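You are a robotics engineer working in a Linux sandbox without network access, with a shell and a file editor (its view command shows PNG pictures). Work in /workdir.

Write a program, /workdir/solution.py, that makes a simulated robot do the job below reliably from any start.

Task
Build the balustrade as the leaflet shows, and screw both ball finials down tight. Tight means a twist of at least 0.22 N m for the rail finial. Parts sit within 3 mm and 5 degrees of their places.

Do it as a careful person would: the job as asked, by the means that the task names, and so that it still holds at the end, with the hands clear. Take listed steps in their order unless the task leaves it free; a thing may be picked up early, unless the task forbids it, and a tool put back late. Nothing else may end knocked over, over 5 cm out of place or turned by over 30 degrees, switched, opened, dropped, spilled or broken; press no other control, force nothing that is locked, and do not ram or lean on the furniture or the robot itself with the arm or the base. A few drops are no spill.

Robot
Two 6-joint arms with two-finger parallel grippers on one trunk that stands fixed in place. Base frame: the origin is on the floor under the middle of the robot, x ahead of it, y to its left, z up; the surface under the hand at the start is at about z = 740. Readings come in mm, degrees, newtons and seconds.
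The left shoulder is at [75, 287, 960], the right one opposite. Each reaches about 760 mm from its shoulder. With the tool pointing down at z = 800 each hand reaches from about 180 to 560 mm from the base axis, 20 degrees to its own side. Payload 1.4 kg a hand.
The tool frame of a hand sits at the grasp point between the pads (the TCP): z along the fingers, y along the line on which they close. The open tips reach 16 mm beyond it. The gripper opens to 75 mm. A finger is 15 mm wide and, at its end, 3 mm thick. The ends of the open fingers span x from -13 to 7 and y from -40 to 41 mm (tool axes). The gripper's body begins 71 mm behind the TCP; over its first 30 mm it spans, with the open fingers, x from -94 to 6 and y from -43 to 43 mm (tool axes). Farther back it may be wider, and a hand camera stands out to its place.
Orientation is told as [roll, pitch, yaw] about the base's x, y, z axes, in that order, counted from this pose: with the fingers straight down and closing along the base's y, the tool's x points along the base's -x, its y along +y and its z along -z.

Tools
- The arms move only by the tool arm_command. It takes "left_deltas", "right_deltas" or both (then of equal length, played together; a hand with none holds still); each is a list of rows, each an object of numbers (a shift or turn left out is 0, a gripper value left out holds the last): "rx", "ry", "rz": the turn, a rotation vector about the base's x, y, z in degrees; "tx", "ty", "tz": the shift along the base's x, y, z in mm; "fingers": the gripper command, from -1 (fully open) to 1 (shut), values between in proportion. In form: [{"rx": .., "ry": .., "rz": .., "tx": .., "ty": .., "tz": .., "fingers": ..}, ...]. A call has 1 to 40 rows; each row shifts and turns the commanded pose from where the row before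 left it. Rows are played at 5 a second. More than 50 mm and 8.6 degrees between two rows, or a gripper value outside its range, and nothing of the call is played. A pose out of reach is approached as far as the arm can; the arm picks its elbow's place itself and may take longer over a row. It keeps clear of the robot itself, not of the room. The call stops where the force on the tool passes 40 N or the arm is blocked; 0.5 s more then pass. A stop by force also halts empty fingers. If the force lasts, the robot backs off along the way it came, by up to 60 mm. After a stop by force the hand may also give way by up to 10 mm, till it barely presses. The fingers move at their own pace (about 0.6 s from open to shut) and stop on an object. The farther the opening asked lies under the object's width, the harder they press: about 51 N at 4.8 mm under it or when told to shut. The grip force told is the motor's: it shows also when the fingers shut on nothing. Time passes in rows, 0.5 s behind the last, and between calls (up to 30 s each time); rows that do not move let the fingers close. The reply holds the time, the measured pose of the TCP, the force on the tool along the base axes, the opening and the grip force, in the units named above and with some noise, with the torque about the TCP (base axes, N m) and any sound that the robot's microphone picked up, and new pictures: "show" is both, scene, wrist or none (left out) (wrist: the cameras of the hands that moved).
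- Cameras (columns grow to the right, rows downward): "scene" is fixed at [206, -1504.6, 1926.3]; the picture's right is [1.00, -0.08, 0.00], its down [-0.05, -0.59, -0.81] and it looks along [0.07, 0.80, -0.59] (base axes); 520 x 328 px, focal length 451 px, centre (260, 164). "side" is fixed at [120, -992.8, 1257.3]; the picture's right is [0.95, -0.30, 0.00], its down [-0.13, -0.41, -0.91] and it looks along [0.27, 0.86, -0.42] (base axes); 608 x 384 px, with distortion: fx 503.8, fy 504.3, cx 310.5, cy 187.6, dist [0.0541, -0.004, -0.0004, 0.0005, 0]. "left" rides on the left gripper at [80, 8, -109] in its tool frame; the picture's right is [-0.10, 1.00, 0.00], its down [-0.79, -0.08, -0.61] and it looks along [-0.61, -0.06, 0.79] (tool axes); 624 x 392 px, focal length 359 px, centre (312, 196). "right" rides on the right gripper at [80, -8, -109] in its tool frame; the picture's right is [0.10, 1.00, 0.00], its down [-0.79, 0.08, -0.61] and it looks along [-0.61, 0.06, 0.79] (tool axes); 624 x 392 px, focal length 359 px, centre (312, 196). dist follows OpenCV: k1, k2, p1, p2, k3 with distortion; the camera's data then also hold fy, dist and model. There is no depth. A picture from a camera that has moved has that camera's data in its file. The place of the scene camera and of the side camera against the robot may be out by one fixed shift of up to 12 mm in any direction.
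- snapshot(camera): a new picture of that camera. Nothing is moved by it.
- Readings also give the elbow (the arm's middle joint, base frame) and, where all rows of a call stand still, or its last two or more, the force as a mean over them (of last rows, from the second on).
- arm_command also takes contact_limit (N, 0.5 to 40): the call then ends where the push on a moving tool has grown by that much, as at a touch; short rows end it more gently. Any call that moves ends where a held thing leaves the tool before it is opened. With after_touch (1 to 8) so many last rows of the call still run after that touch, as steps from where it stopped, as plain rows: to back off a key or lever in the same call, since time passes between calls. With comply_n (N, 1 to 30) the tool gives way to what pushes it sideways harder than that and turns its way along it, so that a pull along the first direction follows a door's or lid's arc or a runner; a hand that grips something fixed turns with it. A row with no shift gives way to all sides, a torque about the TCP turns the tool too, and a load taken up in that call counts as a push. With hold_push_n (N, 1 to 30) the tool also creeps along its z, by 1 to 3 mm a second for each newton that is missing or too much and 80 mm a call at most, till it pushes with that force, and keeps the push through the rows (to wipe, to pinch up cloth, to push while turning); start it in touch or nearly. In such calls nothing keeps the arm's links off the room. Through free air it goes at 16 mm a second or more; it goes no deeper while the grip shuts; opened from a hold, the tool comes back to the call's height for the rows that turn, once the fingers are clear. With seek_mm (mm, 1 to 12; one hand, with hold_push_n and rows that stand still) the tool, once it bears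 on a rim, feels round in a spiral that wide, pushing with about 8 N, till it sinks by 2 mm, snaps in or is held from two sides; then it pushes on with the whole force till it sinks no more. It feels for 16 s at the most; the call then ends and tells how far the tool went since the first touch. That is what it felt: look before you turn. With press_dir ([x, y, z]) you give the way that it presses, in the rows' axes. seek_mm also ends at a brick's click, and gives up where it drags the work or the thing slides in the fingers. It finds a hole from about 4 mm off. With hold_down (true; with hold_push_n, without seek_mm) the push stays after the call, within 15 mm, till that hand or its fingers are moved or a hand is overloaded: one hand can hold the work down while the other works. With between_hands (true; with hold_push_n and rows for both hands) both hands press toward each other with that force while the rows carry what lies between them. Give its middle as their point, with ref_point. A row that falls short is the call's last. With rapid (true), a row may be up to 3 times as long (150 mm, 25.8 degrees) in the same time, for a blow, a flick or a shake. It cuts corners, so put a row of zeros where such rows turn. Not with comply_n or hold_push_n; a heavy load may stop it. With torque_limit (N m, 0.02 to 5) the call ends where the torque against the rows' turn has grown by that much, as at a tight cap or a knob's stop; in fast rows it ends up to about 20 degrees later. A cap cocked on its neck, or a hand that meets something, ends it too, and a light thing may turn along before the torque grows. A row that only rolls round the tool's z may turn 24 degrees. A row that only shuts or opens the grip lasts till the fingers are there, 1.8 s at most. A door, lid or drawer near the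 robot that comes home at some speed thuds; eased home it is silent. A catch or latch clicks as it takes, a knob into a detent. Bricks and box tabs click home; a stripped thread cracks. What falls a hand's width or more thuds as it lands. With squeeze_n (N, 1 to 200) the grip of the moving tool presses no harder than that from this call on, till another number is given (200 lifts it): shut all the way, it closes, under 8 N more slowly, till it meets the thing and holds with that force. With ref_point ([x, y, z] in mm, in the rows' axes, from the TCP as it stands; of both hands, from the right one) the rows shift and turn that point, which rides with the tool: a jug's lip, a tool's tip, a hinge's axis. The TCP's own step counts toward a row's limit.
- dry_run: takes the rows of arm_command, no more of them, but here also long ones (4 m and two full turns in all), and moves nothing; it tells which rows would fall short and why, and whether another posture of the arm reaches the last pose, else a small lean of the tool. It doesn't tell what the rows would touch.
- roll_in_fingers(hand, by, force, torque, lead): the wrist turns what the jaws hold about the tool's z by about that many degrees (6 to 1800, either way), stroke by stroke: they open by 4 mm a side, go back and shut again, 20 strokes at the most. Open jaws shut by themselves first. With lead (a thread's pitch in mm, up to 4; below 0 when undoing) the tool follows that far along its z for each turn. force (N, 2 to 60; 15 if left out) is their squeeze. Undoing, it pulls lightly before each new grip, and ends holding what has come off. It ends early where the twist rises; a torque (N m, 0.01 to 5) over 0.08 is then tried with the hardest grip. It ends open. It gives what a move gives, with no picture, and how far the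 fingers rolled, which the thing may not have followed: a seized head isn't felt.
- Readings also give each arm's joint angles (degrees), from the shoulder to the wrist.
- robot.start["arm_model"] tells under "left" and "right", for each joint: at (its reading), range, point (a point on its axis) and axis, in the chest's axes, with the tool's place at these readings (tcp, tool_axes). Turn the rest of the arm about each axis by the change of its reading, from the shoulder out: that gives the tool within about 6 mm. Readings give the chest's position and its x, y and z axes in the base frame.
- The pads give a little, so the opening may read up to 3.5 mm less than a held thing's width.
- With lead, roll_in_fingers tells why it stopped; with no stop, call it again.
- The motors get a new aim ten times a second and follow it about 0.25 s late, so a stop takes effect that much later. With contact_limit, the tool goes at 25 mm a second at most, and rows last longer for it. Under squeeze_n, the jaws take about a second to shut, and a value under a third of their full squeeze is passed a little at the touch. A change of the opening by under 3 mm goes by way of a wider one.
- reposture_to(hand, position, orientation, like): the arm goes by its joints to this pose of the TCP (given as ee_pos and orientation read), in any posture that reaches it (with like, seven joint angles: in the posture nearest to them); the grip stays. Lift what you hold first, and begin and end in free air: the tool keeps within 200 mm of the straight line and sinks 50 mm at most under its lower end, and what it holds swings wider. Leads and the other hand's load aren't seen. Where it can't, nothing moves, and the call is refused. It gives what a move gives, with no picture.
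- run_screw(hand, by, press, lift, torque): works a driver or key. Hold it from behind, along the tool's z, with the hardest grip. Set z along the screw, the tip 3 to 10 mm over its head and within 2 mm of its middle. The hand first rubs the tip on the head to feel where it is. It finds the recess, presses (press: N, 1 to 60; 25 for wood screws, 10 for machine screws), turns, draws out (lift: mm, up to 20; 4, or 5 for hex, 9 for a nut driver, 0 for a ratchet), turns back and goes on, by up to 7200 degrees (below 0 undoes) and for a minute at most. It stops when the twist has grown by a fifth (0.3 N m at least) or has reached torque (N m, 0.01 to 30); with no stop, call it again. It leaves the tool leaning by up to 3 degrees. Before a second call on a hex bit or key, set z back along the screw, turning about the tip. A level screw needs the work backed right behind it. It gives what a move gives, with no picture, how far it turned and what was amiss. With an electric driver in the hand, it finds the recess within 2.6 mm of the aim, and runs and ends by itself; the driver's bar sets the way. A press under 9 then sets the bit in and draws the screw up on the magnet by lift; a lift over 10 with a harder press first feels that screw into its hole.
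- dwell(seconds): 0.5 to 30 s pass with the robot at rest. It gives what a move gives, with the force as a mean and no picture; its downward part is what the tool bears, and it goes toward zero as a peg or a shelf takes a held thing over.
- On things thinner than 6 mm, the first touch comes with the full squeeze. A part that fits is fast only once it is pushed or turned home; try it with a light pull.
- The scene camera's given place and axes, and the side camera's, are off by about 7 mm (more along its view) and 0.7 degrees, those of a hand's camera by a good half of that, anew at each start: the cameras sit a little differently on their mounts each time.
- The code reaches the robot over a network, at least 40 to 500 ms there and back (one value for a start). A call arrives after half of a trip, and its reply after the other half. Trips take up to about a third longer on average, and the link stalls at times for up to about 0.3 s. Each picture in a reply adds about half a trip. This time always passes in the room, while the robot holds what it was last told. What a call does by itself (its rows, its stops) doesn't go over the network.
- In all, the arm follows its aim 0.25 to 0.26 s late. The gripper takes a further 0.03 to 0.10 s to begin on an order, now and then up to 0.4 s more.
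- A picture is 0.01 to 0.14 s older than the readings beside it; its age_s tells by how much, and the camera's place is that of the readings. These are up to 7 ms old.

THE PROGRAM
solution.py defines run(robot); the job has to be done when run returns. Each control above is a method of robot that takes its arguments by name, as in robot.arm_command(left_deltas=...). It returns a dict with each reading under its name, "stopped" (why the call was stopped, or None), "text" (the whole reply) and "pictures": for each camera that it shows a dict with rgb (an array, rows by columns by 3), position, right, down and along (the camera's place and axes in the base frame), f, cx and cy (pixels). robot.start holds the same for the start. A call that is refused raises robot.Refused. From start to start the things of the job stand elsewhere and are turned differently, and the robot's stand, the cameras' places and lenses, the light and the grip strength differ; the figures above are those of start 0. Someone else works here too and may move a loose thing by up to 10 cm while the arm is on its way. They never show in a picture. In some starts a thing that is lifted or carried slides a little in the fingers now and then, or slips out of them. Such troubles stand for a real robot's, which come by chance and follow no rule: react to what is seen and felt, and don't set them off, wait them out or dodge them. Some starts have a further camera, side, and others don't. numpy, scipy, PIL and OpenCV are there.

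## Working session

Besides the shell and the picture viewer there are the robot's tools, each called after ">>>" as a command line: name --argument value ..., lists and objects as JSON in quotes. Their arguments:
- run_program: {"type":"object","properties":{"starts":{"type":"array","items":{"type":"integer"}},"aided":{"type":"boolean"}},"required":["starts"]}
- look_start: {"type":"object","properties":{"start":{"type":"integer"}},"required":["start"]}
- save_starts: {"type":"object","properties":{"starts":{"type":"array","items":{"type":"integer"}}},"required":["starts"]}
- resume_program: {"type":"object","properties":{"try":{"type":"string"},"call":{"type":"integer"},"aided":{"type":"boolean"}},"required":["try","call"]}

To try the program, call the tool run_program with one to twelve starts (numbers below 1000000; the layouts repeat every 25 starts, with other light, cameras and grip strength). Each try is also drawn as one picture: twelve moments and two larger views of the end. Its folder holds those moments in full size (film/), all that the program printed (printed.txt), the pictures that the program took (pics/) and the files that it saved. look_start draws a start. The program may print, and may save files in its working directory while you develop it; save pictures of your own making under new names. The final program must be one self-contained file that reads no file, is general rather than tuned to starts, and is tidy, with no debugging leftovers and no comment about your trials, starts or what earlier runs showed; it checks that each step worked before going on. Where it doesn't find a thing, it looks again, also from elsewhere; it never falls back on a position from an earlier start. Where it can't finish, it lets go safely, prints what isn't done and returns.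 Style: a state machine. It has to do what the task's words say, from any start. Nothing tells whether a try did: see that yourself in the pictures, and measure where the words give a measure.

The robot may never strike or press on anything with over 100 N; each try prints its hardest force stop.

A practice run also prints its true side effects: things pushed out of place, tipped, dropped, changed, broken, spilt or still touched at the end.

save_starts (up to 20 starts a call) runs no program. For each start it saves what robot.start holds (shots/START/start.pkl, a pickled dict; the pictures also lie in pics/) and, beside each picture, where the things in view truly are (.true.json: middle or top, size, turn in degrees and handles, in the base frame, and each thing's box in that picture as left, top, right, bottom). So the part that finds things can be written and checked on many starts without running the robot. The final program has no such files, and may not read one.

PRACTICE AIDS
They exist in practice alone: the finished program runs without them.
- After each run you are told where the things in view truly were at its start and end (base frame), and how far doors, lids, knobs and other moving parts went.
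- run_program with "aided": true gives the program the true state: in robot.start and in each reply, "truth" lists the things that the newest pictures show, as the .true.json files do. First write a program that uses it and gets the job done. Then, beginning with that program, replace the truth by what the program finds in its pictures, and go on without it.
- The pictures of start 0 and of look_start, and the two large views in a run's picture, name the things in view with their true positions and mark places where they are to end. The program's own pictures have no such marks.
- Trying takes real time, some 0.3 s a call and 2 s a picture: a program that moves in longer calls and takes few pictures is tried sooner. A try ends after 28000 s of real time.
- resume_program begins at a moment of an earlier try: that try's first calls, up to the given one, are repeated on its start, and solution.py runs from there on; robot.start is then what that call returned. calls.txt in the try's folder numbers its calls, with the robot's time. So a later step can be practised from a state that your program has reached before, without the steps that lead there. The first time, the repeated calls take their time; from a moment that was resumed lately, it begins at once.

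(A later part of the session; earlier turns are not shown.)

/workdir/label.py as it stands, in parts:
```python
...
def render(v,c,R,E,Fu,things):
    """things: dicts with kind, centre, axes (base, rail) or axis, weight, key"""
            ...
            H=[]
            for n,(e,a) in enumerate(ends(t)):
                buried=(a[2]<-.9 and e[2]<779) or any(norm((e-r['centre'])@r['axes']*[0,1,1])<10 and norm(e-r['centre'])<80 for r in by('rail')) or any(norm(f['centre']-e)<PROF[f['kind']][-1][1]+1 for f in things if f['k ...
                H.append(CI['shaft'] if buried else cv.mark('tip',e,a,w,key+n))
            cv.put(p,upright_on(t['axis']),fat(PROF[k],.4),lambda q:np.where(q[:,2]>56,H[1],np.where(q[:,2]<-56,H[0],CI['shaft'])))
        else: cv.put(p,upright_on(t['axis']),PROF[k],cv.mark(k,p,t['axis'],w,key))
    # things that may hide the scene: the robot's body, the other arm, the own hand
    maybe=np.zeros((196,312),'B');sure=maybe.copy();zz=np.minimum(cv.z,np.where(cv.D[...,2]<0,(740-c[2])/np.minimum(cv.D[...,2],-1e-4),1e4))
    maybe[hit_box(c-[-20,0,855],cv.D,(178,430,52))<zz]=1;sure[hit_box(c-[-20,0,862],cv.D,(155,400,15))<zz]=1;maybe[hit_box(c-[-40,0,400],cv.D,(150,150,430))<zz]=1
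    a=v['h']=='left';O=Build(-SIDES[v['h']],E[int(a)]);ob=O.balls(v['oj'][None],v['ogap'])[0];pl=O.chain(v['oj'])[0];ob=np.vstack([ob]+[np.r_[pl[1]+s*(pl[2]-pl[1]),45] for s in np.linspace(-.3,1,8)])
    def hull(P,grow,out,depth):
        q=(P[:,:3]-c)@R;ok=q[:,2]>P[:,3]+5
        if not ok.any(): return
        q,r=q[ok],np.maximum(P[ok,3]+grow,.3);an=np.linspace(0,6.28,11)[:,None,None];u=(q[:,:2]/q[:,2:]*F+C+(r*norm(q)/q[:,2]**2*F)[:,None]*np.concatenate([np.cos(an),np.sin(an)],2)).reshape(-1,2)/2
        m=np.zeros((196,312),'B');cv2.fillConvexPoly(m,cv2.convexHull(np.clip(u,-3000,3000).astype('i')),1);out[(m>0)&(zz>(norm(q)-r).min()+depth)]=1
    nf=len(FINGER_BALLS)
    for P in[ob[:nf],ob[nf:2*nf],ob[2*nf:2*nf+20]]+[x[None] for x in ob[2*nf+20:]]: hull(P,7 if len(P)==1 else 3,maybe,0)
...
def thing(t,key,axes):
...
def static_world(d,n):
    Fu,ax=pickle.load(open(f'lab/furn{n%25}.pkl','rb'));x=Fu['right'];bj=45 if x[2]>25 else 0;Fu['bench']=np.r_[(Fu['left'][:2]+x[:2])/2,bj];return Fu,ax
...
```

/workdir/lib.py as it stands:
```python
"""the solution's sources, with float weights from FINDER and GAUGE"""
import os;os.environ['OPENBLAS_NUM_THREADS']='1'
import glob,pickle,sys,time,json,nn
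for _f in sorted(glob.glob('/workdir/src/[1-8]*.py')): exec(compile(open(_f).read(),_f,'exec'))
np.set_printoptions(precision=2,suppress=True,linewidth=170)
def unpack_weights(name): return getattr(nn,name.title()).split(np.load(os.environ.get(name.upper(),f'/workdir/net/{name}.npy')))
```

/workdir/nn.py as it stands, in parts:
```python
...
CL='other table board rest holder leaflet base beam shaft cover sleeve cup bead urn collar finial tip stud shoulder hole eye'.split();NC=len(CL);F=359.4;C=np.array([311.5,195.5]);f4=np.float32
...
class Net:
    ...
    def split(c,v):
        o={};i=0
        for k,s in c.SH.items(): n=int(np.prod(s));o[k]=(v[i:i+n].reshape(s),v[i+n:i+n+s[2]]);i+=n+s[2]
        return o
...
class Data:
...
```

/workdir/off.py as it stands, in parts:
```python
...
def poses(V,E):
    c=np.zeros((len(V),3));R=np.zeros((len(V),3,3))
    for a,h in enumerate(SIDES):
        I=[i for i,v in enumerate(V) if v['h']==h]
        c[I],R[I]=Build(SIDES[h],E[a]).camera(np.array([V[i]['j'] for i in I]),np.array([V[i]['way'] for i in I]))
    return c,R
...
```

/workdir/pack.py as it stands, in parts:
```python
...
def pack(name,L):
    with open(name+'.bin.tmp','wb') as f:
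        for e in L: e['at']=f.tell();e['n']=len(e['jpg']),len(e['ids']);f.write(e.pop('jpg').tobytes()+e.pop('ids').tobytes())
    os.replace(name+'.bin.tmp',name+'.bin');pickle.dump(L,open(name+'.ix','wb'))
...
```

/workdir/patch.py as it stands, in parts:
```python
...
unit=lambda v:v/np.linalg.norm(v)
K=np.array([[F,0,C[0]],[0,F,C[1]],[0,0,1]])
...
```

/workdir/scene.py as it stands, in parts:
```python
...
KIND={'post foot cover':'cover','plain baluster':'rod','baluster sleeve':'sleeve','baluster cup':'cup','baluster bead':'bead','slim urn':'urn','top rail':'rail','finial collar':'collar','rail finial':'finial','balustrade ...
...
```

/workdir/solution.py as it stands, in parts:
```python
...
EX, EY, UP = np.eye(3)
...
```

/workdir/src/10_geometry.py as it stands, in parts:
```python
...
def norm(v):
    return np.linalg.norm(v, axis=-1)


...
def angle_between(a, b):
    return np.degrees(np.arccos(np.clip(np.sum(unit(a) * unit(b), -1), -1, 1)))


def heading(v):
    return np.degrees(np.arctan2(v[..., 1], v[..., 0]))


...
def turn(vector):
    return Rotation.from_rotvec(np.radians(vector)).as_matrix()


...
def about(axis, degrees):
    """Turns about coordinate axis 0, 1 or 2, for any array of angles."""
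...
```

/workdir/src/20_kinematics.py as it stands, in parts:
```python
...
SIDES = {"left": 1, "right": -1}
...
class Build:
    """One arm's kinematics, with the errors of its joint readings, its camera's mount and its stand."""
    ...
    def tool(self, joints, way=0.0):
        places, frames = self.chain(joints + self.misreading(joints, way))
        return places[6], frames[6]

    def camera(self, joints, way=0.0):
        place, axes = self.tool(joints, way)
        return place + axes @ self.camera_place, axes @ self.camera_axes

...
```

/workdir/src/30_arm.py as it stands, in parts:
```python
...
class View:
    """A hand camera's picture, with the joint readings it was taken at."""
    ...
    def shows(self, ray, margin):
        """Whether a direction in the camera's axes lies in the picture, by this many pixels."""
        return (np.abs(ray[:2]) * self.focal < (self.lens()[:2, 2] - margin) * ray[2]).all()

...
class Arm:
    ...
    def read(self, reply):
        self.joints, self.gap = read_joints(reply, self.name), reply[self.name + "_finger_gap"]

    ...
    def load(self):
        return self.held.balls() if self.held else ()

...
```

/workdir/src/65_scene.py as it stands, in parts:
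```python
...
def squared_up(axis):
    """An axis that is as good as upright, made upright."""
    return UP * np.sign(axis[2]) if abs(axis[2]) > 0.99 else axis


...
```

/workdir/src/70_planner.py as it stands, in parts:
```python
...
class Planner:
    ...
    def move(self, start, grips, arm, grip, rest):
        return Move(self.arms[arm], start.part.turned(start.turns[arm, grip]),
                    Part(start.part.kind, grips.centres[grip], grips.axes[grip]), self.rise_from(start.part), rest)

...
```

```bash
cd /workdir; cat scene.py | cut -c1-260; python3 - <<'E'
from lib import *
L,V=pickle.load(open('runs/015_start76/log.pkl','rb'))
for t in V[60]['truth']: print({k:v for k,v in t.items() if k not in('box','boxes')})
E
```

```text
from off import *
from prof import world
KIND={'post foot cover':'cover','plain baluster':'rod','baluster sleeve':'sleeve','baluster cup':'cup','baluster bead':'bead','slim urn':'urn','top rail':'rail','finial collar':'collar','rail finial':'finial','balustrade base':'base'}
sph=lambda R,zc,z:[(np.sqrt(max(R*R-(x-zc)**2,0)),x) for x in z]
PROF=dict(cover=[(25,-9),(25,2),(22.5,2),(22.5,5.5),(19.5,5.5),(19.5,9)],sleeve=[(11.5,-23),(11.5,23)],cup=[(19,-15),(19,-1),(18,-1),(18,4.3),(16.7,4.3),(16.7,9.6),(15,9.6),(15,15)],
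 bead=sph(19.5,0,[-16.5,-13,-8,-3,3,8,13,16.5]),urn=[(13.5,-31),(13.5,-27.5),(11,-22),(15.5,-17),(20,-9),(22.7,-3),(23,5),(21.5,12),(18.5,17.5),(14,22),(14,31)],
 collar=[(17.5,-6),(17.5,6)],finial=[(12,-23),(12,-18),(8.5,-17),(8.5,-10.2)]+sph(17.7,5.3,[-6,-1,5.3,11,16,20,22.3,23]),rod=[(6,-82),(6,82)])
def rings(kind,p,axis=UP,n=24):
    a=np.linspace(0,2*np.pi,n,endpoint=False);P=np.array(PROF[kind])
    return p+np.stack([P[:,:1]*np.cos(a),P[:,:1]*np.sin(a),P[:,1:]+0*a],-1).reshape(-1,3)@upright_on(axis).T
def regauge(d,w,t):
    """turn the calibrated world by w degrees about z and shift it by t"""
    A=about(2,w);E=d['E'].copy()
    for a,s in enumerate((1,-1)):
        r=np.array([60,300.*s,960]);E[a,12:15]=A@(r+E[a,12:15])+t-r;E[a,15:18]=turn_vector(A@turn(E[a,15:18]))
    return E,np.c_[d['slack'][:,:3]@A.T,d['slack'][:,3:]@A.T]
def mosaic(d,z,S=1.,O=(0,-750),size=(900,1550),I=None):
    c,R=d['o']['pose'];st=[]
    for i,v in enumerate(d['V']):
        if d['o']['n'][i]<100 or c[i][2]<1000 or R[i][2,2]>-.6: continue
        H=K@R[i].T@(np.array([[S,0,O[0]],[0,S,O[1]],[0,0,z]])-np.outer(c[i],[0,0,1]));im=cv2.imread(v['file'])
        w=cv2.warpPerspective(np.dstack([im,255-255*hand_mask(v,4)]),H,size,flags=cv2.WARP_INVERSE_MAP|cv2.INTER_LINEAR)
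        yy,xx=np.ogrid[:size[1],:size[0]];w[(H[2,0]*xx+H[2,1]*yy+H[2,2])<30]=0;st.append(np.where(w[...,3:]==255,np.maximum(w[...,:3],1),0))
    st=np.sort(np.array(st),0);n=(st>0).sum(0);return np.take_along_axis(st,(len(st)-1-n//2)[None],0)[0]
if __name__=='__main__':
  for f in sorted(glob.glob('lab/*.ba')):
    d=pickle.load(open(f,'rb'));n=int(f.split('start')[1][:-3]);c,R=d['o']['pose'];B=[]
    for i in(0,1):
        for t in json.load(open(f"shots/{n}/pics/000_{d['V'][i]['h']}.true.json"))['things']:
            k=KIND[t['name']]
            if 'box' in t and k in PROF and t['tilt']<2: B.append((i,rings(k,np.array(t['centre'])),np.array(t['box'])-.5,k))
    def res(x):
        A=about(2,x[0]);out=[]
        for i,P,b,k in B:
            u=proj(A@c[i]+[x[1],x[2],0],A@R[i],P);out.append(np.r_[u.min(0),u.max(0)]-b)
        return np.array(out)
    r=res([0,0,0]);b=np.array([x[2] for x in B]);ok=np.tile(abs(r[:,2:]-r[:,:2])<.1*(b[:,2:]-b[:,:2]),2)&(b>0)&(b<[622,390,622,390])
    x=least_squares(lambda x:res(x)[ok],[0,0,0],loss='soft_l1').x;ok=(abs(res(x))<3)&(b>0)&(b<[622,390,622,390]);o=least_squares(lambda x:res(x)[ok],x,loss='soft_l1',f_scale=.7);x=o.x
    d['gauge']=x;print(n,x,ok.sum(),'rms %.2f'%o.fun.std(),'sd',np.sqrt(np.diag(np.linalg.inv(o.jac.T@o.jac)))*.7)
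    d['E0']=d['E'];d['E'],d['slack']=regauge(d,x[0],[x[1],x[2],0]);A=about(2,x[0]);d['o']['pose']=(c@A.T+[x[1],x[2],0],A@R);d['o']['P']=d['o']['P']@A[:2,:2].T+x[1:]
    pickle.dump(d,open(f[:-2]+'an','wb'))
{'name': 'balustrade base', 'centre': [467.0, -37.0, 844.0], 'size': [316.0, 130.0, 209.0], 'yaw': -89.0, 'tilt': 0, 'foot_top_z': [740.0, 949.0]}
{'name': 'post foot cover', 'centre': [275.0, 304.0, 764.0], 'size': [50.0, 50.0, 18.0], 'yaw': -20.0, 'tilt': 0, 'foot_top_z': [755.0, 773.0]}
{'name': 'post foot cover', 'centre': [497.0, 196.0, 749.0], 'size': [50.0, 50.0, 18.0], 'yaw': 14.0, 'tilt': 0, 'foot_top_z': [740.0, 758.0]}
{'name': 'plain baluster', 'centre': [466.0, -38.0, 837.0], 'size': [12.0, 12.0, 164.0], 'yaw': -74.0, 'tilt': 1, 'foot_top_z': [755.0, 919.0]}
{'name': 'plain baluster', 'centre': [468.0, -97.0, 837.0], 'size': [12.0, 12.0, 164.0], 'yaw': -158.0, 'tilt': 0, 'foot_top_z': [755.0, 919.0]}
{'name': 'plain baluster', 'centre': [465.0, 23.0, 837.0], 'size': [12.0, 12.0, 164.0], 'yaw': -122.0, 'tilt': 0, 'foot_top_z': [755.0, 919.0]}
{'name': 'baluster sleeve', 'centre': [465.0, 23.0, 962.0], 'size': [23.0, 23.0, 46.0], 'yaw': -64.0, 'tilt': 0, 'foot_top_z': [939.0, 985.0]}
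{'name': 'baluster cup', 'centre': [466.0, -37.0, 795.0], 'size': [38.0, 38.0, 30.0], 'yaw': -37.0, 'tilt': 0, 'foot_top_z': [780.0, 810.0]}
{'name': 'baluster sleeve', 'centre': [216.0, 114.0, 763.0], 'size': [23.0, 23.0, 46.0], 'yaw': -1.0, 'tilt': 0, 'foot_top_z': [740.0, 786.0]}
{'name': 'baluster bead', 'centre': [448.0, -305.0, 771.0], 'size': [39.0, 39.0, 33.0], 'yaw': -16.0, 'tilt': 0, 'foot_top_z': [755.0, 788.0]}
{'name': 'baluster bead', 'centre': [380.0, -504.0, 756.0], 'size': [39.0, 39.0, 33.0], 'yaw': -44.0, 'tilt': 0, 'foot_top_z': [740.0, 773.0]}
{'name': 'slim urn', 'centre': [489.0, -407.0, 786.0], 'size': [46.0, 46.0, 62.0], 'yaw': -147.0, 'tilt': 0, 'foot_top_z': [755.0, 817.0]}
{'name': 'top rail', 'centre': [260.0, -40.0, 771.0], 'size': [304.0, 36.0, 18.0], 'yaw': -90.0, 'tilt': 0, 'foot_top_z': [762.0, 780.0]}
{'name': 'finial collar', 'centre': [240.0, -275.0, 761.0], 'size': [35.0, 35.0, 12.0], 'yaw': -90.0, 'tilt': 0, 'foot_top_z': [755.0, 767.0]}
{'name': 'finial collar', 'centre': [343.0, -104.0, 746.0], 'size': [35.0, 35.0, 12.0], 'yaw': -174.0, 'tilt': 0, 'foot_top_z': [740.0, 752.0]}
{'name': 'rail finial', 'centre': [339.0, -316.0, 778.0], 'size': [36.0, 35.0, 46.0], 'yaw': 73.0, 'tilt': 0, 'foot_top_z': [755.0, 801.0]}
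```

```bash
cd /workdir; cat > lab2.py <<'E'
"""lab2.py runs/NNN_startS ... : labels an aided run's pictures -> lab/NNN_startS.{ix,bin,pb,px.npy}, and lab/X.vw for evaluation"""
import label as LB,lib,pack
from lib import *
from scipy.optimize import least_squares
def load(d):
    L,V=pickle.load(open(d+'/log.pkl','rb'));files={h:sorted(glob.glob(f'{d}/pics/*_{h}.png'),key=lambda f:int(os.path.basename(f).split('_')[0]))[1:] for h in SIDES};c={h:0 for h in SIDES}
    for v in V: v['file']=files[v['h']][c[v['h']]] if c[v['h']]<len(files[v['h']]) else None;c[v['h']]+=1
    return L,[v for v in V if v['file'] and 'E' in v and v['truth']]
def feats(t):
    k,p=t['kind'],t['centre']
    if k=='base': return [(n,p+t['axes']@(o-104.5*UP)) for n,o in BASE_FEATURES]
    if k=='rail': return [('eye',p+t['axes']@[s,0,9]) for s in(-125,125)]
    if k=='rod': return [('tip',p+82*s*t['axis']) for s in(-1,1)]
    return [(k,p)]
def things_of(V,n):
    an=glob.glob(f'lab/0*_start{n%25}.fix')[0];first=pickle.load(open(an,'rb'))['things'][0];state=[dict(t) for t in first];raw=[None]*len(state);out=[]
    for v in V:
        used=set();T=v['truth'];a=int(v['h']=='right')
        hands={h:(k,*(lambda p,A:(p+A@c,A@X))(*Build(SIDES[h],v['E'][int(h=='right')]).tool(v['j'] if h==v['h'] else v['oj']))) for h,(k,c,X) in v['held'].items()}
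        for _,i,m in sorted([(norm(s['centre']-t['centre']),i,m) for i,s in enumerate(state) for m,t in enumerate(T) if s['kind']==LB.KIND[t['name']]]):
            if i in used or -1-m in used: continue
            used|={i,-1-m};t=T[m];s=state[i];key=(*t['centre'],t['tilt'],t['yaw'] if s['kind'] in('base','rail') else 0)
            if raw[i]==key or (norm(first[i]['centre']-t['centre'])<1.6 and s['kind'] not in('base','rail') and 'moved' not in s): raw[i]=key;continue
            raw[i]=key;o=LB.thing(t,s['key'],{});o['moved']=1;o['tilt']=t['tilt']
            held=[x for x in hands.values() if x[0]==o['kind'] and norm(x[1]-o['centre'])<45]
            if o['kind']=='rail' and t['tilt']>1: o['unsure']=t['tilt']
            elif o['kind'] not in('base','rail') and 1<t['tilt']<179:
                o['unsure']=t['tilt'];z=held[0][2][:,2] if held else None
                if z is not None and SHAPES[o['kind']].reversible and (z[2]>0)!=(t['tilt']<90): z=-z
                if z is not None and abs(angle_between(z,UP)-t['tilt'])<8 and norm(z[:2])>.05: o['axis']=about(2,heading(z))@about(1,t['tilt'])@UP;del o['unsure'];o['weight']=.6
            state[i]=o
        th=[dict(s) for s in state]
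        for i,s in enumerate(th):
            s['held']=next((h for h,x in hands.items() if x[0]==s['kind'] and norm(x[1]-s['centre'])<45),None);s['listed']=i in used
        for h,x in hands.items():
            if x[0]=='finial' and not any(s['held']==h for s in th) and not all(s['listed'] for s in th if s['kind']=='finial'):
                i=[i for i,s in enumerate(th) if s['kind']=='finial' and not s['listed']][0];state[i]['lost']=th[i]['lost']=1
        for i,s in enumerate(th):
            if s.get('lost') and not s['listed']:
                M=[m for m in v['marks'] if m[0]=='finial' and m[5]>.4 and all(norm(m[3]-u['centre'])>25 for u in th if u['kind']=='finial' and u['listed'])]
                s['gone']=not M
                if M: m=max(M,key=lambda m:(bool(m[1]),m[5]));s.update(centre=m[3].copy(),axis=hands[m[1]][2][:,2] if m[1] else squared_up(m[4]),weight=.15,held=m[1])
        out.append([s for s in th if not s.get('gone')])
    return out
def matches(v,c,R,th,tol):
    Fs=[(k,p,t) for t in th for k,p in feats(t)];o=[]
    for k,ray,d,b,ax,se,q in v['S']:
        r=R@ray;cand=[(norm(np.cross(p-c,r)),p,t) for kk,p,t in Fs if kk==k and abs(np.log(norm(p-c)/d))<.2 and (p-c)@r>0]
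        if cand and q>.5 and (m:=min(cand,key=lambda m:m[0]))[0]<tol: o.append((ray,m[1],np.hypot(.45,b*SPANS[k])*(3 if m[2]['held'] or 'unsure' in m[2] else 1),m[2],k,ax,b))
    return o
def process(d):
    n=int(d.split('start')[1]);L,V=load(d);Fu,_=LB.static_world(None,n);TH=things_of(V,n);last=max(i for i,v in enumerate(V) if v['state']=='SURVEY');poses=[]
    for i,v in enumerate(V):
        if i<last: v['E']=V[last]['E']
        poses.append(Build(SIDES[v['h']],v['E'][int(v['h']=='right')]).camera(v['j'],v['way']))
    G=np.zeros(6);move=lambda x,c,R,o:(turn(x[3:])@(c-o)+o+x[:3],turn(x[3:])@R);O=np.array([400,0,800.])
    for tol in(12,4):
        M=[(c,R@m[0],m[1],m[2]) for v,(c,R),th in zip(V,poses,TH) for m in matches(v,*move(G,c,R,O),th,tol)];c_,r_,p_,s_=map(np.array,zip(*M))
        G=least_squares(lambda x:(np.cross(p_-((c_-O)@turn(x[3:]).T+O+x[:3]),r_@turn(x[3:]).T)/s_[:,None]).ravel(),G,loss='soft_l1').x
    out=[];vw=[];X=[]
    for v,(c,R),th in zip(V,poses,TH):
        c,R=move(G,c,R,O);M=matches(v,c,R,th,5);x=np.zeros(6)
        if M:
            r_,p_,s_=(np.array([m[i] for m in M]) for i in range(3));x=least_squares(lambda x:np.r_[(np.cross(p_-c-x[:3],r_@(turn(x[3:])@R).T)/s_[:,None]).ravel(),x/[.6,.6,.5,.17,.17,.17]],x,loss='soft_l1').x;X.append(x)
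        c,R=move(x,c,R,c);vague=[]
        for t in th:
            if 'unsure' in t:
                tl=t['unsure'];best=None
                def with_(a): return dict(t,axes=t['axes']@about(1,-tl*2*a)) if t['kind']=='rail' else dict(t,axis=about(2,a)@about(1,tl)@UP)
                for a in((0,1) if t['kind']=='rail' else range(0,360,6)):
                    u=with_(a);m=matches(v,c,R,[u],12);sc=sum(1-norm(np.cross(y[1]-c,R@y[0]))/12+(0 if t['kind']=='rail' else abs(R@y[5]@u['axis'])+.05*(R@y[5]@u['axis'])) for y in m)
                    if m and(best is None or sc>best[0]): best=sc,u
                if best: t.update(best[1]);t['weight']=.4
                elif t['kind'] in ROUND_KINDS and min(tl,180-tl)<8: t['axis']=UP*(1 if tl<90 else -1);t['weight']=.6
                else: t['weight']=0.;vague+=[np.r_[(p-c)@R,40] for k,p in feats(t)]
        ids,T=LB.render(v,c,R,v['E'],Fu,th);by={t['key']:t for t in th};T[:,7]*=(1 if len(M)>1 else .6)
        base=[t for t in th if t['kind']=='base'][0];focus=np.array([(6 if by[k]['held'] else 2.5 if by[k].get('moved') and by[k]['kind']!='base' else 1) for k in (T[:,8]//10).astype(int)],float)
        out.append(dict(jpg=cv2.imencode('.jpg',cv2.imread(v['file']),[cv2.IMWRITE_JPEG_QUALITY,96,cv2.IMWRITE_JPEG_SAMPLING_FACTOR,cv2.IMWRITE_JPEG_SAMPLING_FACTOR_444])[1],ids=cv2.imencode('.png',ids)[1],T=T,area=np.bincount(ids.ravel(),minlength=128)[32:32+len(T)],up=R[2],focus=focus,vague=vague,loose=.01,
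            role=[('own' if by[k]['held']==v['h'] else 'helped' if by[k]['held'] else 'seated' if by[k]['kind']!='base' and by[k].get('moved') and norm((by[k]['centre']-base['centre'])@base['axes']*[0,1,0])<8 and norm(by[k]['centre']-base['centre'])<190 else 'moved' if by[k].get('moved') and by[k]['kind']!='base' else 'still') for k in (T[:,8]//10).astype(int)],call=v['call'],file=v['file']))
    print(d,len(V),'gauge',G.round(1),'per view',np.std(X,0).round(2),flush=True);pack.pack('lab/'+d.split('/')[1],out)
if __name__=='__main__':
    for d in sys.argv[1:]: process(d.rstrip('/'))
E
time python3 lab2.py runs/015_start76 runs/015_start92 2>&1 | tail -20
```

```text
Traceback (most recent call last):
  File "/workdir/lab2.py", line 82, in <module>
    for d in sys.argv[1:]: process(d.rstrip('/'))
                           ~~~~~~~^^^^^^^^^^^^^^^
  File "/workdir/lab2.py", line 76, in process
    ids,T=LB.render(v,c,R,v['E'],Fu,th);by={t['key']:t for t in th};T[:,7]*=(1 if len(M)>1 else .6)
          ~~~~~~~~~^^^^^^^^^^^^^^^^^^^^
  File "/workdir/label.py", line 76, in render
    a=v['h']=='left';O=Build(-SIDES[v['h']],E[int(a)]);ob=O.balls(v['oj'][None],v['ogap'])[0];pl=O.chain(v['oj'])[0];ob=np.vstack([ob]+[np.r_[pl[1]+s*(pl[2]-pl[1]),45] for s in np.linspace(-.3,1,8)])
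                       ~~~~~^^^^^^^^^^^^^^^^^^^^^^^^^^
  File "<string>", line 160, in __init__
  File "<string>", line 187, in tool
  File "<string>", line 184, in misreading
ValueError: operands could not be broadcast together with shapes (12,) (6,) 
real	0m0.501s
user	0m0.645s
sys	0m0.049s
```

```bash
cd /workdir; sed -i 's/^from scipy.optimize import least_squares/from scipy.optimize import least_squares\nLB.Build,LB.FINGER_BALLS,LB.PALM_BALLS=Build,FINGER_BALLS,PALM_BALLS/' lab2.py
sed -i 's/hit_box(c-\[-20,0,855\],cv.D,(178,430,52))/hit_box(c-[-20,0,835],cv.D,(178,430,52))/; s/hit_box(c-\[-20,0,862\],cv.D,(155,400,15))/hit_box(c-[-20,0,830],cv.D,(145,400,12))/' label.py
time python3 lab2.py runs/015_start76 runs/015_start92 2>&1 | tail -20
cat > show2.py <<'E'
import label as LB,nn,sys,cv2,numpy as np
D=nn.Data([sys.argv[1]]);I=[e for e in D.I if any(r in sys.argv[2].split() for r in e['role'])];I=I[::max(1,len(I)//12)][:12];ims=[]
for e in I:
    im,ids=D.read(e);im=(255*(im[...,::-1]/255)**.7).astype('B').copy();ids=cv2.resize(ids,(624,392),interpolation=0);k=ids&127
    edge=(k!=np.roll(k,1,0))|(k!=np.roll(k,1,1));im[edge&(k>=32)|edge&(np.roll(k,1,0)>=32)|edge&(np.roll(k,1,1)>=32)]=(0,255,0);m=ids>127;im[(m!=np.roll(m,1,0))|(m!=np.roll(m,1,1))]=(255,0,255)
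    for t in e['T']:
        if t[3]>20: cv2.circle(im,tuple(np.int32(np.clip(t[1:3]/t[3]*359.4+[312,196],-999,999))),2,(0,0,255),-1)
    ims.append(cv2.resize(im[::-1,::-1],None,fx=.75,fy=.75,interpolation=cv2.INTER_AREA))
while len(ims)%3: ims.append(ims[0]*0)
cv2.imwrite('v/t.png',np.vstack([np.hstack(ims[i:i+3]) for i in range(0,len(ims),3)]))
E
python3 show2.py lab/015_start92.ix "own helped"
```

```text
runs/015_start76 93 gauge [-0.2  0.  -0.  -0.   0.   0. ] per view [0.3  0.15 0.12 0.05 0.06 0.07]
runs/015_start92 93 gauge [ 0.1  0.3  0.  -0.   0.1  0.1] per view [0.18 0.19 0.25 0.05 0.05 0.07]
real	0m10.775s
user	0m10.603s
sys	0m0.348s
```

View /workdir/v/t.png

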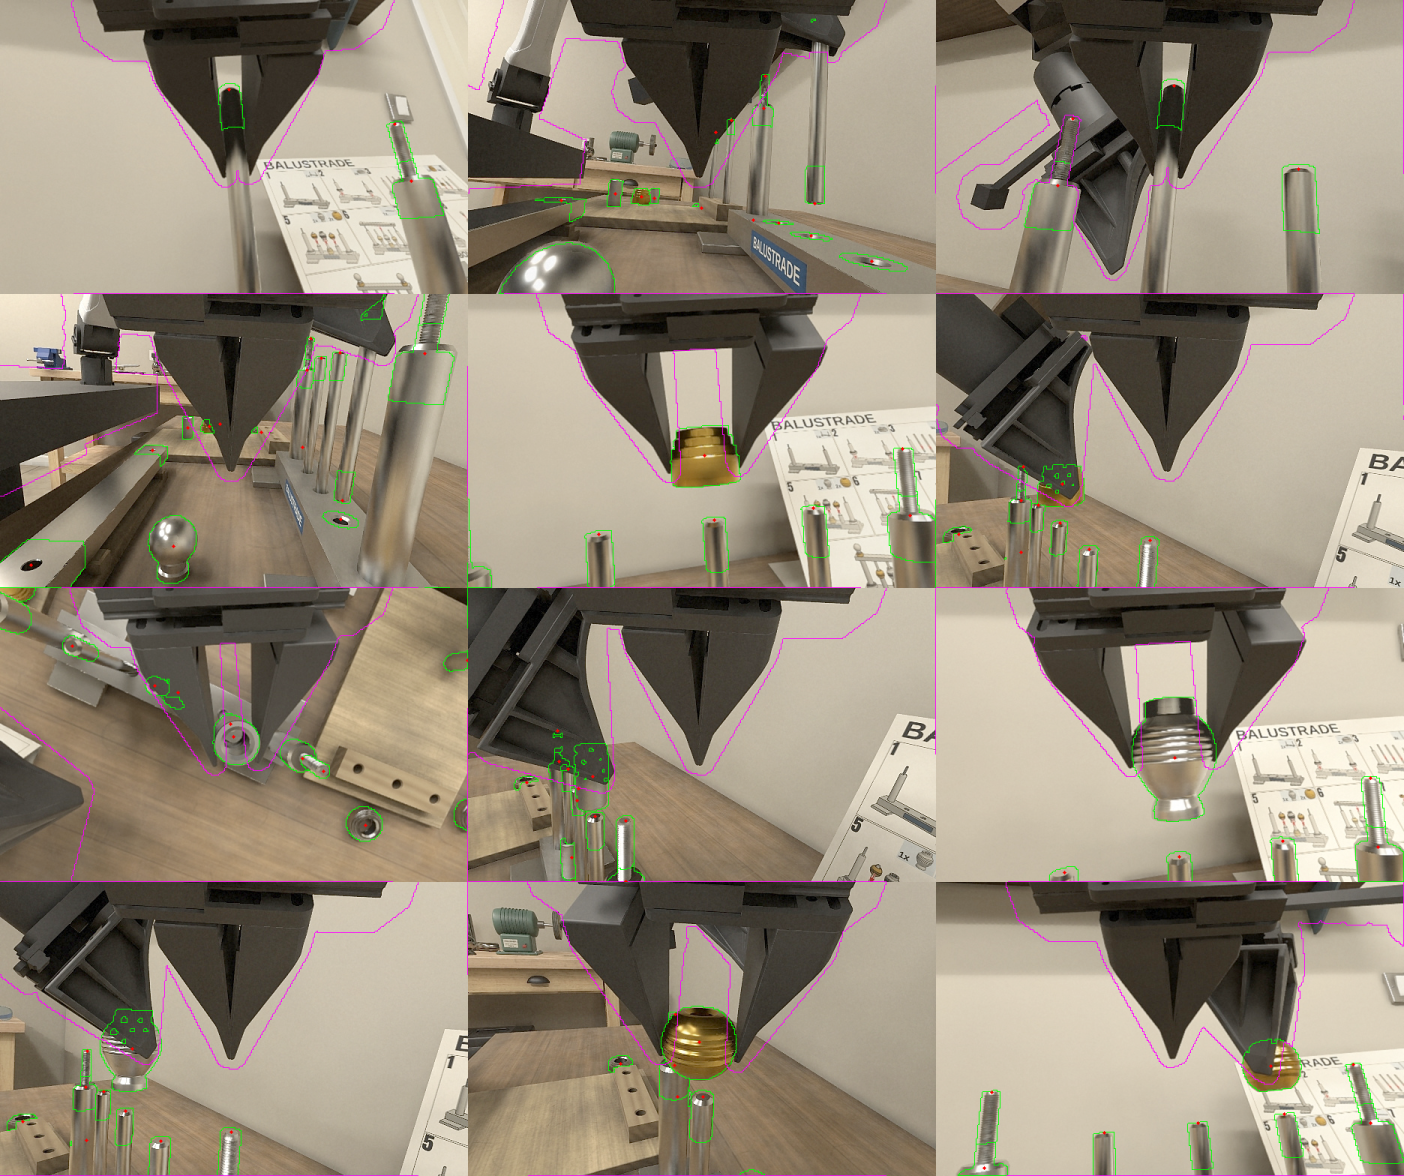

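```bash
cd /workdir; cat > mk.sh <<'E'
#!/bin/bash
# mk.sh runs... : labels and patches
cd /workdir
for d in "$@"; do python3 lab2.py $d && HARD=1 python3 patch.py lab/$(basename $d).ix; done
E
chmod +x mk.sh; L=(runs/014_* runs/015_*); (./mk.sh ${L[@]:0:9} > /tmp/a.log 2>&1 &  ./mk.sh ${L[@]:9} > /tmp/b.log 2>&1; wait); cat /tmp/a.log /tmp/b.log | cut -c1-150
cat > ev2.py <<'E'
"""ev2.py files.ix : detection by role and kind"""
from lib import *
import collections
D=nn.Data(sys.argv[1:]);eye=Eye();r=np.random.default_rng(0);st=collections.defaultdict(list);fp=collections.Counter();step=int(os.environ.get('STEP',1));N=0;bad=[]
for e in D.I[::step]:
    im,ids=D.read(e);T=e['T'].astype(float);d=norm(T[:,1:4]);v=View(None,im,359.4,None,None);K=[nn.CL[int(k)] for k in T[:,0]];N+=1
    vis=[i for i in range(len(T)) if v.shows(T[i,1:4],5) and 50<d[i]<450];S=eye.read(v,e['up'],[(unit(T[i,1:4]+r.normal(0,1.5,3)),SPANS[K[i]]/d[i]) for i in vis])
    for i in vis:
        full=(SPANS[K[i]]/d[i]*180)**2*nn_FULL[K[i]] if 0 else None
        a=(ids==32+i).sum()+.5*(ids==160+i).sum()
        if a<.5*(SPANS[K[i]]/d[i]*180)**2*(.5 if K[i] in('hole','eye','tip','stud') else 1) or d[i]>330 or T[i,7]==0: continue
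        m=[s for s in S if s.kind==K[i] and norm(np.cross(T[i,1:4],s.ray))<8 and s.quality>.4];role=e['role'][i]
        key=(role if role!='moved' else 'still',K[i] if role in('own','helped','seated') else 'part' if K[i] in ROUND_KINDS else K[i])
        st[key].append((norm(np.cross(T[i,1:4],m[0].ray)),m[0].distance/d[i]-1,m[0].blur*SPANS[K[i]]) if m else (np.nan,)*3)
    for s in S:
        if s.quality>.5 and s.distance<600 and not any(K[i]==s.kind and norm(np.cross(T[i,1:4],s.ray))<12 for i in range(len(T))): fp[s.kind]+=1;bad.append((e['file'],e['call'],s))
for k in sorted(st):
    a=np.array(st[k]);ok=np.isfinite(a[:,0]);b=a[ok] if ok.any() else a;print('%-7s %-8s n %4d found %.2f  off %.1f p90 %.1f  dist%% %+.1f sd %.1f blur %.1f'%(*k,len(a),ok.mean(),np.median(b[:,0]),np.percentile(b[:,0],90),100*np.mean(b[:,1]),100*np.std(b[:,1]),np.median(b[:,2])))
print(N,'false',dict(fp));pickle.dump([(f,c,s.kind,s.ray,s.distance,s.quality) for f,c,s in bad],open('/tmp/bad.pkl','wb'))
E
time python3 ev2.py lab/015_start{76,78,88,92,97,91}.ix
```

```text
runs/014_start50 31 gauge [-0.4  0.3  0.2  0.   0.1  0.1] per view [0.24 0.25 0.17 0.07 0.08 0.09]
runs/014_start51 43 gauge [-0.7 -0.3  0.1 -0.   0.1  0. ] per view [0.25 0.25 0.11 0.06 0.07 0.09]
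runs/014_start52 50 gauge [ 0.1  0.   0.2 -0.   0.   0. ] per view [0.2  0.17 0.13 0.06 0.04 0.08]
runs/014_start53 30 gauge [-0.1  0.6 -0.1 -0.  -0.  -0. ] per view [0.15 0.18 0.1  0.08 0.05 0.09]
runs/014_start57 50 gauge [-0.3  0.  -0.1 -0.  -0.  -0.1] per view [0.18 0.23 0.13 0.09 0.05 0.08]
runs/014_start65 47 gauge [ 0.2  1.   0.2  0.  -0.1 -0. ] per view [0.18 0.22 0.11 0.06 0.06 0.08]
runs/015_start75 60 gauge [-0.2 -0.3  0.1 -0.   0.1  0. ] per view [0.19 0.27 0.11 0.06 0.08 0.07]
runs/015_start76 93 gauge [-0.2  0.  -0.  -0.   0.   0. ] per view [0.3  0.15 0.12 0.05 0.06 0.07]
runs/015_start77 68 gauge [-0.2 -0.4  0.   0.   0.   0. ] per view [0.16 0.2  0.18 0.05 0.06 0.1 ]
runs/015_start78 89 gauge [-0.2  0.1 -0.1  0.   0.   0. ] per view [0.13 0.16 0.13 0.04 0.04 0.06]
runs/015_start82 68 gauge [-0.4  0.1 -0.1  0.   0.1 -0. ] per view [0.18 0.3  0.15 0.07 0.06 0.09]
runs/015_start83 68 gauge [-0.3  0.9  0.5  0.   0.1  0. ] per view [0.29 0.86 0.16 0.11 0.06 0.13]
runs/015_start88 93 gauge [-0.3  0.1 -0.1 -0.  -0.1  0. ] per view [0.17 0.17 0.16 0.05 0.06 0.07]
runs/015_start90 35 gauge [ 0.1  1.1  0.3  0.1 -0.  -0. ] per view [0.18 0.24 0.11 0.08 0.07 0.09]
runs/015_start91 87 gauge [-0.2 -0.7  0.  -0.  -0.1  0. ] per view [0.19 0.17 0.15 0.06 0.04 0.08]
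runs/015_start92 93 gauge [ 0.1  0.3  0.  -0.   0.1  0.1] per view [0.18 0.19 0.25 0.05 0.05 0.07]
runs/015_start96 44 gauge [-0.  -1.2 -0.2  0.  -0.   0. ] per view [0.56 0.3  0.17 0.05 0.07 0.13]
runs/015_start97 86 gauge [-0.5  0.3 -0.1  0.  -0.1  0. ] per view [0.24 0.25 0.13 0.05 0.08 0.08]
helped  bead     n   11 found 0.91  off 1.3 p90 2.6  dist% -2.8 sd 4.1 blur 1.0
helped  collar   n    2 found 1.00  off 0.3 p90 0.3  dist% +3.8 sd 1.4 blur 0.7
helped  cover    n    4 found 0.50  off 1.9 p90 1.9  dist% +0.8 sd 4.4 blur 2.0
helped  cup      n   12 found 0.58  off 2.2 p90 2.8  dist% +2.6 sd 5.4 blur 1.5
helped  eye      n   29 found 0.38  off 1.9 p90 2.7  dist% +6.3 sd 12.7 blur 0.6
helped  finial   n    1 found 1.00  off 5.4 p90 5.4  dist% -10.1 sd 0.0 blur 0.8
helped  sleeve   n   19 found 0.05  off 7.6 p90 7.6  dist% -3.3 sd 0.0 blur 1.7
helped  tip      n   33 found 0.18  off 1.7 p90 3.7  dist% +10.4 sd 10.0 blur 1.1
helped  urn      n   10 found 0.20  off 3.1 p90 4.2  dist% +4.1 sd 5.9 blur 1.9
own     bead     n   12 found 1.00  off 0.7 p90 1.4  dist% +1.4 sd 1.4 blur 0.7
own     collar   n    2 found 1.00  off 1.1 p90 1.5  dist% +5.0 sd 1.2 blur 0.6
own     cover    n    4 found 0.00  off nan p90 nan  dist% +nan sd nan blur nan
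own     cup      n   16 found 0.75  off 2.3 p90 2.7  dist% +2.4 sd 3.4 blur 0.8
own     eye      n   13 found 0.23  off 1.4 p90 1.6  dist% -3.8 sd 0.4 blur 1.0
own     finial   n    2 found 1.00  off 6.4 p90 6.6  dist% -7.8 sd 1.6 blur 1.3
own     sleeve   n   22 found 0.05  off 0.9 p90 0.9  dist% -1.0 sd 0.0 blur 1.6
own     tip      n   28 found 0.00  off nan p90 nan  dist% +nan sd nan blur nan
own     urn      n   10 found 1.00  off 3.0 p90 4.4  dist% -2.9 sd 1.9 blur 1.8
seated  bead     n   14 found 1.00  off 0.5 p90 2.5  dist% +2.0 sd 2.3 blur 0.4
seated  collar   n    2 found 1.00  off 1.2 p90 1.8  dist% -5.7 sd 2.7 blur 0.8
seated  cover    n    8 found 0.38  off 1.8 p90 5.1  dist% -6.0 sd 8.0 blur 2.2
seated  cup      n   32 found 0.72  off 0.7 p90 2.2  dist% +3.0 sd 6.4 blur 0.6
seated  eye      n   13 found 0.08  off 0.8 p90 0.8  dist% +21.0 sd 0.0 blur 1.7
seated  sleeve   n   42 found 0.69  off 1.7 p90 3.5  dist% +3.2 sd 5.2 blur 1.2
seated  tip      n  337 found 0.81  off 0.6 p90 1.6  dist% +5.7 sd 10.1 blur 0.4
seated  urn      n   11 found 0.73  off 2.1 p90 5.8  dist% -3.4 sd 5.4 blur 2.2
still   eye      n   43 found 0.93  off 0.4 p90 0.9  dist% -1.5 sd 6.1 blur 0.4
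still   hole     n   80 found 1.00  off 0.3 p90 0.7  dist% +1.6 sd 6.4 blur 0.3
still   part     n  238 found 0.91  off 0.4 p90 1.5  dist% +0.9 sd 4.9 blur 0.5
still   shoulder n  228 found 0.93  off 0.4 p90 2.0  dist% +2.3 sd 9.2 blur 0.5
still   stud     n  259 found 0.88  off 0.3 p90 1.2  dist% +3.2 sd 8.4 blur 0.4
still   tip      n  140 found 0.94  off 0.3 p90 0.7  dist% +1.1 sd 5.4 blur 0.3
541 false {'tip': 27, 'shoulder': 34, 'eye': 9, 'stud': 38, 'bead': 19, 'cover': 32, 'hole': 19, 'sleeve': 12, 'urn': 3, 'finial': 22, 'collar': 5, 'cup': 1}
real	0m24.540s
user	0m23.071s
sys	0m1.464s
```

```bash
cd /workdir && ls && wc -l src/* && ps aux | grep python | head; ls -la net lab | head -40; free -m; df -h /workdir
```

```text
body.py
body2.py
body3.py
body4.py
body5.py
body6.py
body_data.pkl
build.py
ck.py
crop.py
dbg.py
dev.py
devrun.py
e4.py
e5.py
e6.py
ed.py
ev.py
ev2.py
fake.py
fix.py
fr.py
furn.py
held.py
kin.py
lab
lab2.py
label.py
lg.py
lib.py
mk.sh
mont.py
net
nn.py
off.py
old
oracle.py
pack.py
patch.py
pics
prof.py
refit.py
rp.py
runs
scene.py
shots
show2.py
solution.py
src
start0
t.py
train.py
v
vw.py
x1.py
   128 src/10_geometry.py
   148 src/20_kinematics.py
   233 src/30_arm.py
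   136 src/40_parts.py
   184 src/50_eye.py
   266 src/60_chart.py
   100 src/62_floor.py
   192 src/65_scene.py
   242 src/70_planner.py
   114 src/72_towing.py
    91 src/75_lookout.py
   198 src/78_hands.py
   201 src/85_job.py
  2233 total
agent     7999  0.0  0.0   4320  2664 ?        S    03:19   0:00 grep python
lab:
total 690008
drwxr-xr-x  2 agent agent    12288 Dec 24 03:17 .
drwxr-xr-x 11 agent agent     4096 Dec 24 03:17 ..
-rw-r--r--  1 agent agent  3468027 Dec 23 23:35 009_start0.an
-rw-r--r--  1 agent agent  3467097 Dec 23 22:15 009_start0.ba
-rw-r--r--  1 agent agent  9610384 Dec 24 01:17 009_start0.bin
-rw-r--r--  1 agent agent   214249 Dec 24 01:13 009_start0.fix
-rw-r--r--  1 agent agent   138502 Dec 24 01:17 009_start0.ix
-rw-r--r--  1 agent agent  5297327 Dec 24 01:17 009_start0.pb
-rw-r--r--  1 agent agent    63535 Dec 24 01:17 009_start0.px.npy
-rw-r--r--  1 agent agent  4157139 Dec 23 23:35 010_start1.an
-rw-r--r--  1 agent agent  4155990 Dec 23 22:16 010_start1.ba
-rw-r--r--  1 agent agent  8421759 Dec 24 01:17 010_start1.bin
-rw-r--r--  1 agent agent   214172 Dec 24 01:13 010_start1.fix
-rw-r--r--  1 agent agent   138494 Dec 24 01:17 010_start1.ix
-rw-r--r--  1 agent agent  5324660 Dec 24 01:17 010_start1.pb
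-rw-r--r--  1 agent agent    63629 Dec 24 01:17 010_start1.px.npy
-rw-r--r--  1 agent agent  3926448 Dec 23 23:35 010_start10.an
-rw-r--r--  1 agent agent  3925371 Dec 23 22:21 010_start10.ba
-rw-r--r--  1 agent agent  8502805 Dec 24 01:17 010_start10.bin
-rw-r--r--  1 agent agent   211464 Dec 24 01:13 010_start10.fix
-rw-r--r--  1 agent agent   138500 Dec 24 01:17 010_start10.ix
-rw-r--r--  1 agent agent  4610405 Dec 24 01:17 010_start10.pb
-rw-r--r--  1 agent agent    58318 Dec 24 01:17 010_start10.px.npy
-rw-r--r--  1 agent agent  3702639 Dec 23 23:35 010_start11.an
-rw-r--r--  1 agent agent  3701490 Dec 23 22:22 010_start11.ba
-rw-r--r--  1 agent agent  8314748 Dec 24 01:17 010_start11.bin
-rw-r--r--  1 agent agent   209440 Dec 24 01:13 010_start11.fix
-rw-r--r--  1 agent agent   138496 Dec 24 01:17 010_start11.ix
-rw-r--r--  1 agent agent  4574711 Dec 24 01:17 010_start11.pb
-rw-r--r--  1 agent agent    58271 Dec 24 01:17 010_start11.px.npy
-rw-r--r--  1 agent agent  3641536 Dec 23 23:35 010_start12.an
-rw-r--r--  1 agent agent  3640387 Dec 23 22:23 010_start12.ba
-rw-r--r--  1 agent agent  8246746 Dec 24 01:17 010_start12.bin
-rw-r--r--  1 agent agent   210452 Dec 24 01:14 010_start12.fix
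-rw-r--r--  1 agent agent   138478 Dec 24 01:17 010_start12.ix
-rw-r--r--  1 agent agent  4345244 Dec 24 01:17 010_start12.pb
-rw-r--r--  1 agent agent    56344 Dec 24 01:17 010_start12.px.npy
-rw-r--r--  1 agent agent  3663494 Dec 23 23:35 010_start2.an
               total        used        free      shared  buff/cache   available
Mem:            3984         353        3038          13         828        3630
Swap:              0           0           0
Filesystem      Size  Used Avail Use% Mounted on
/dev/vda        252G  4.5G   77G   6% /
```

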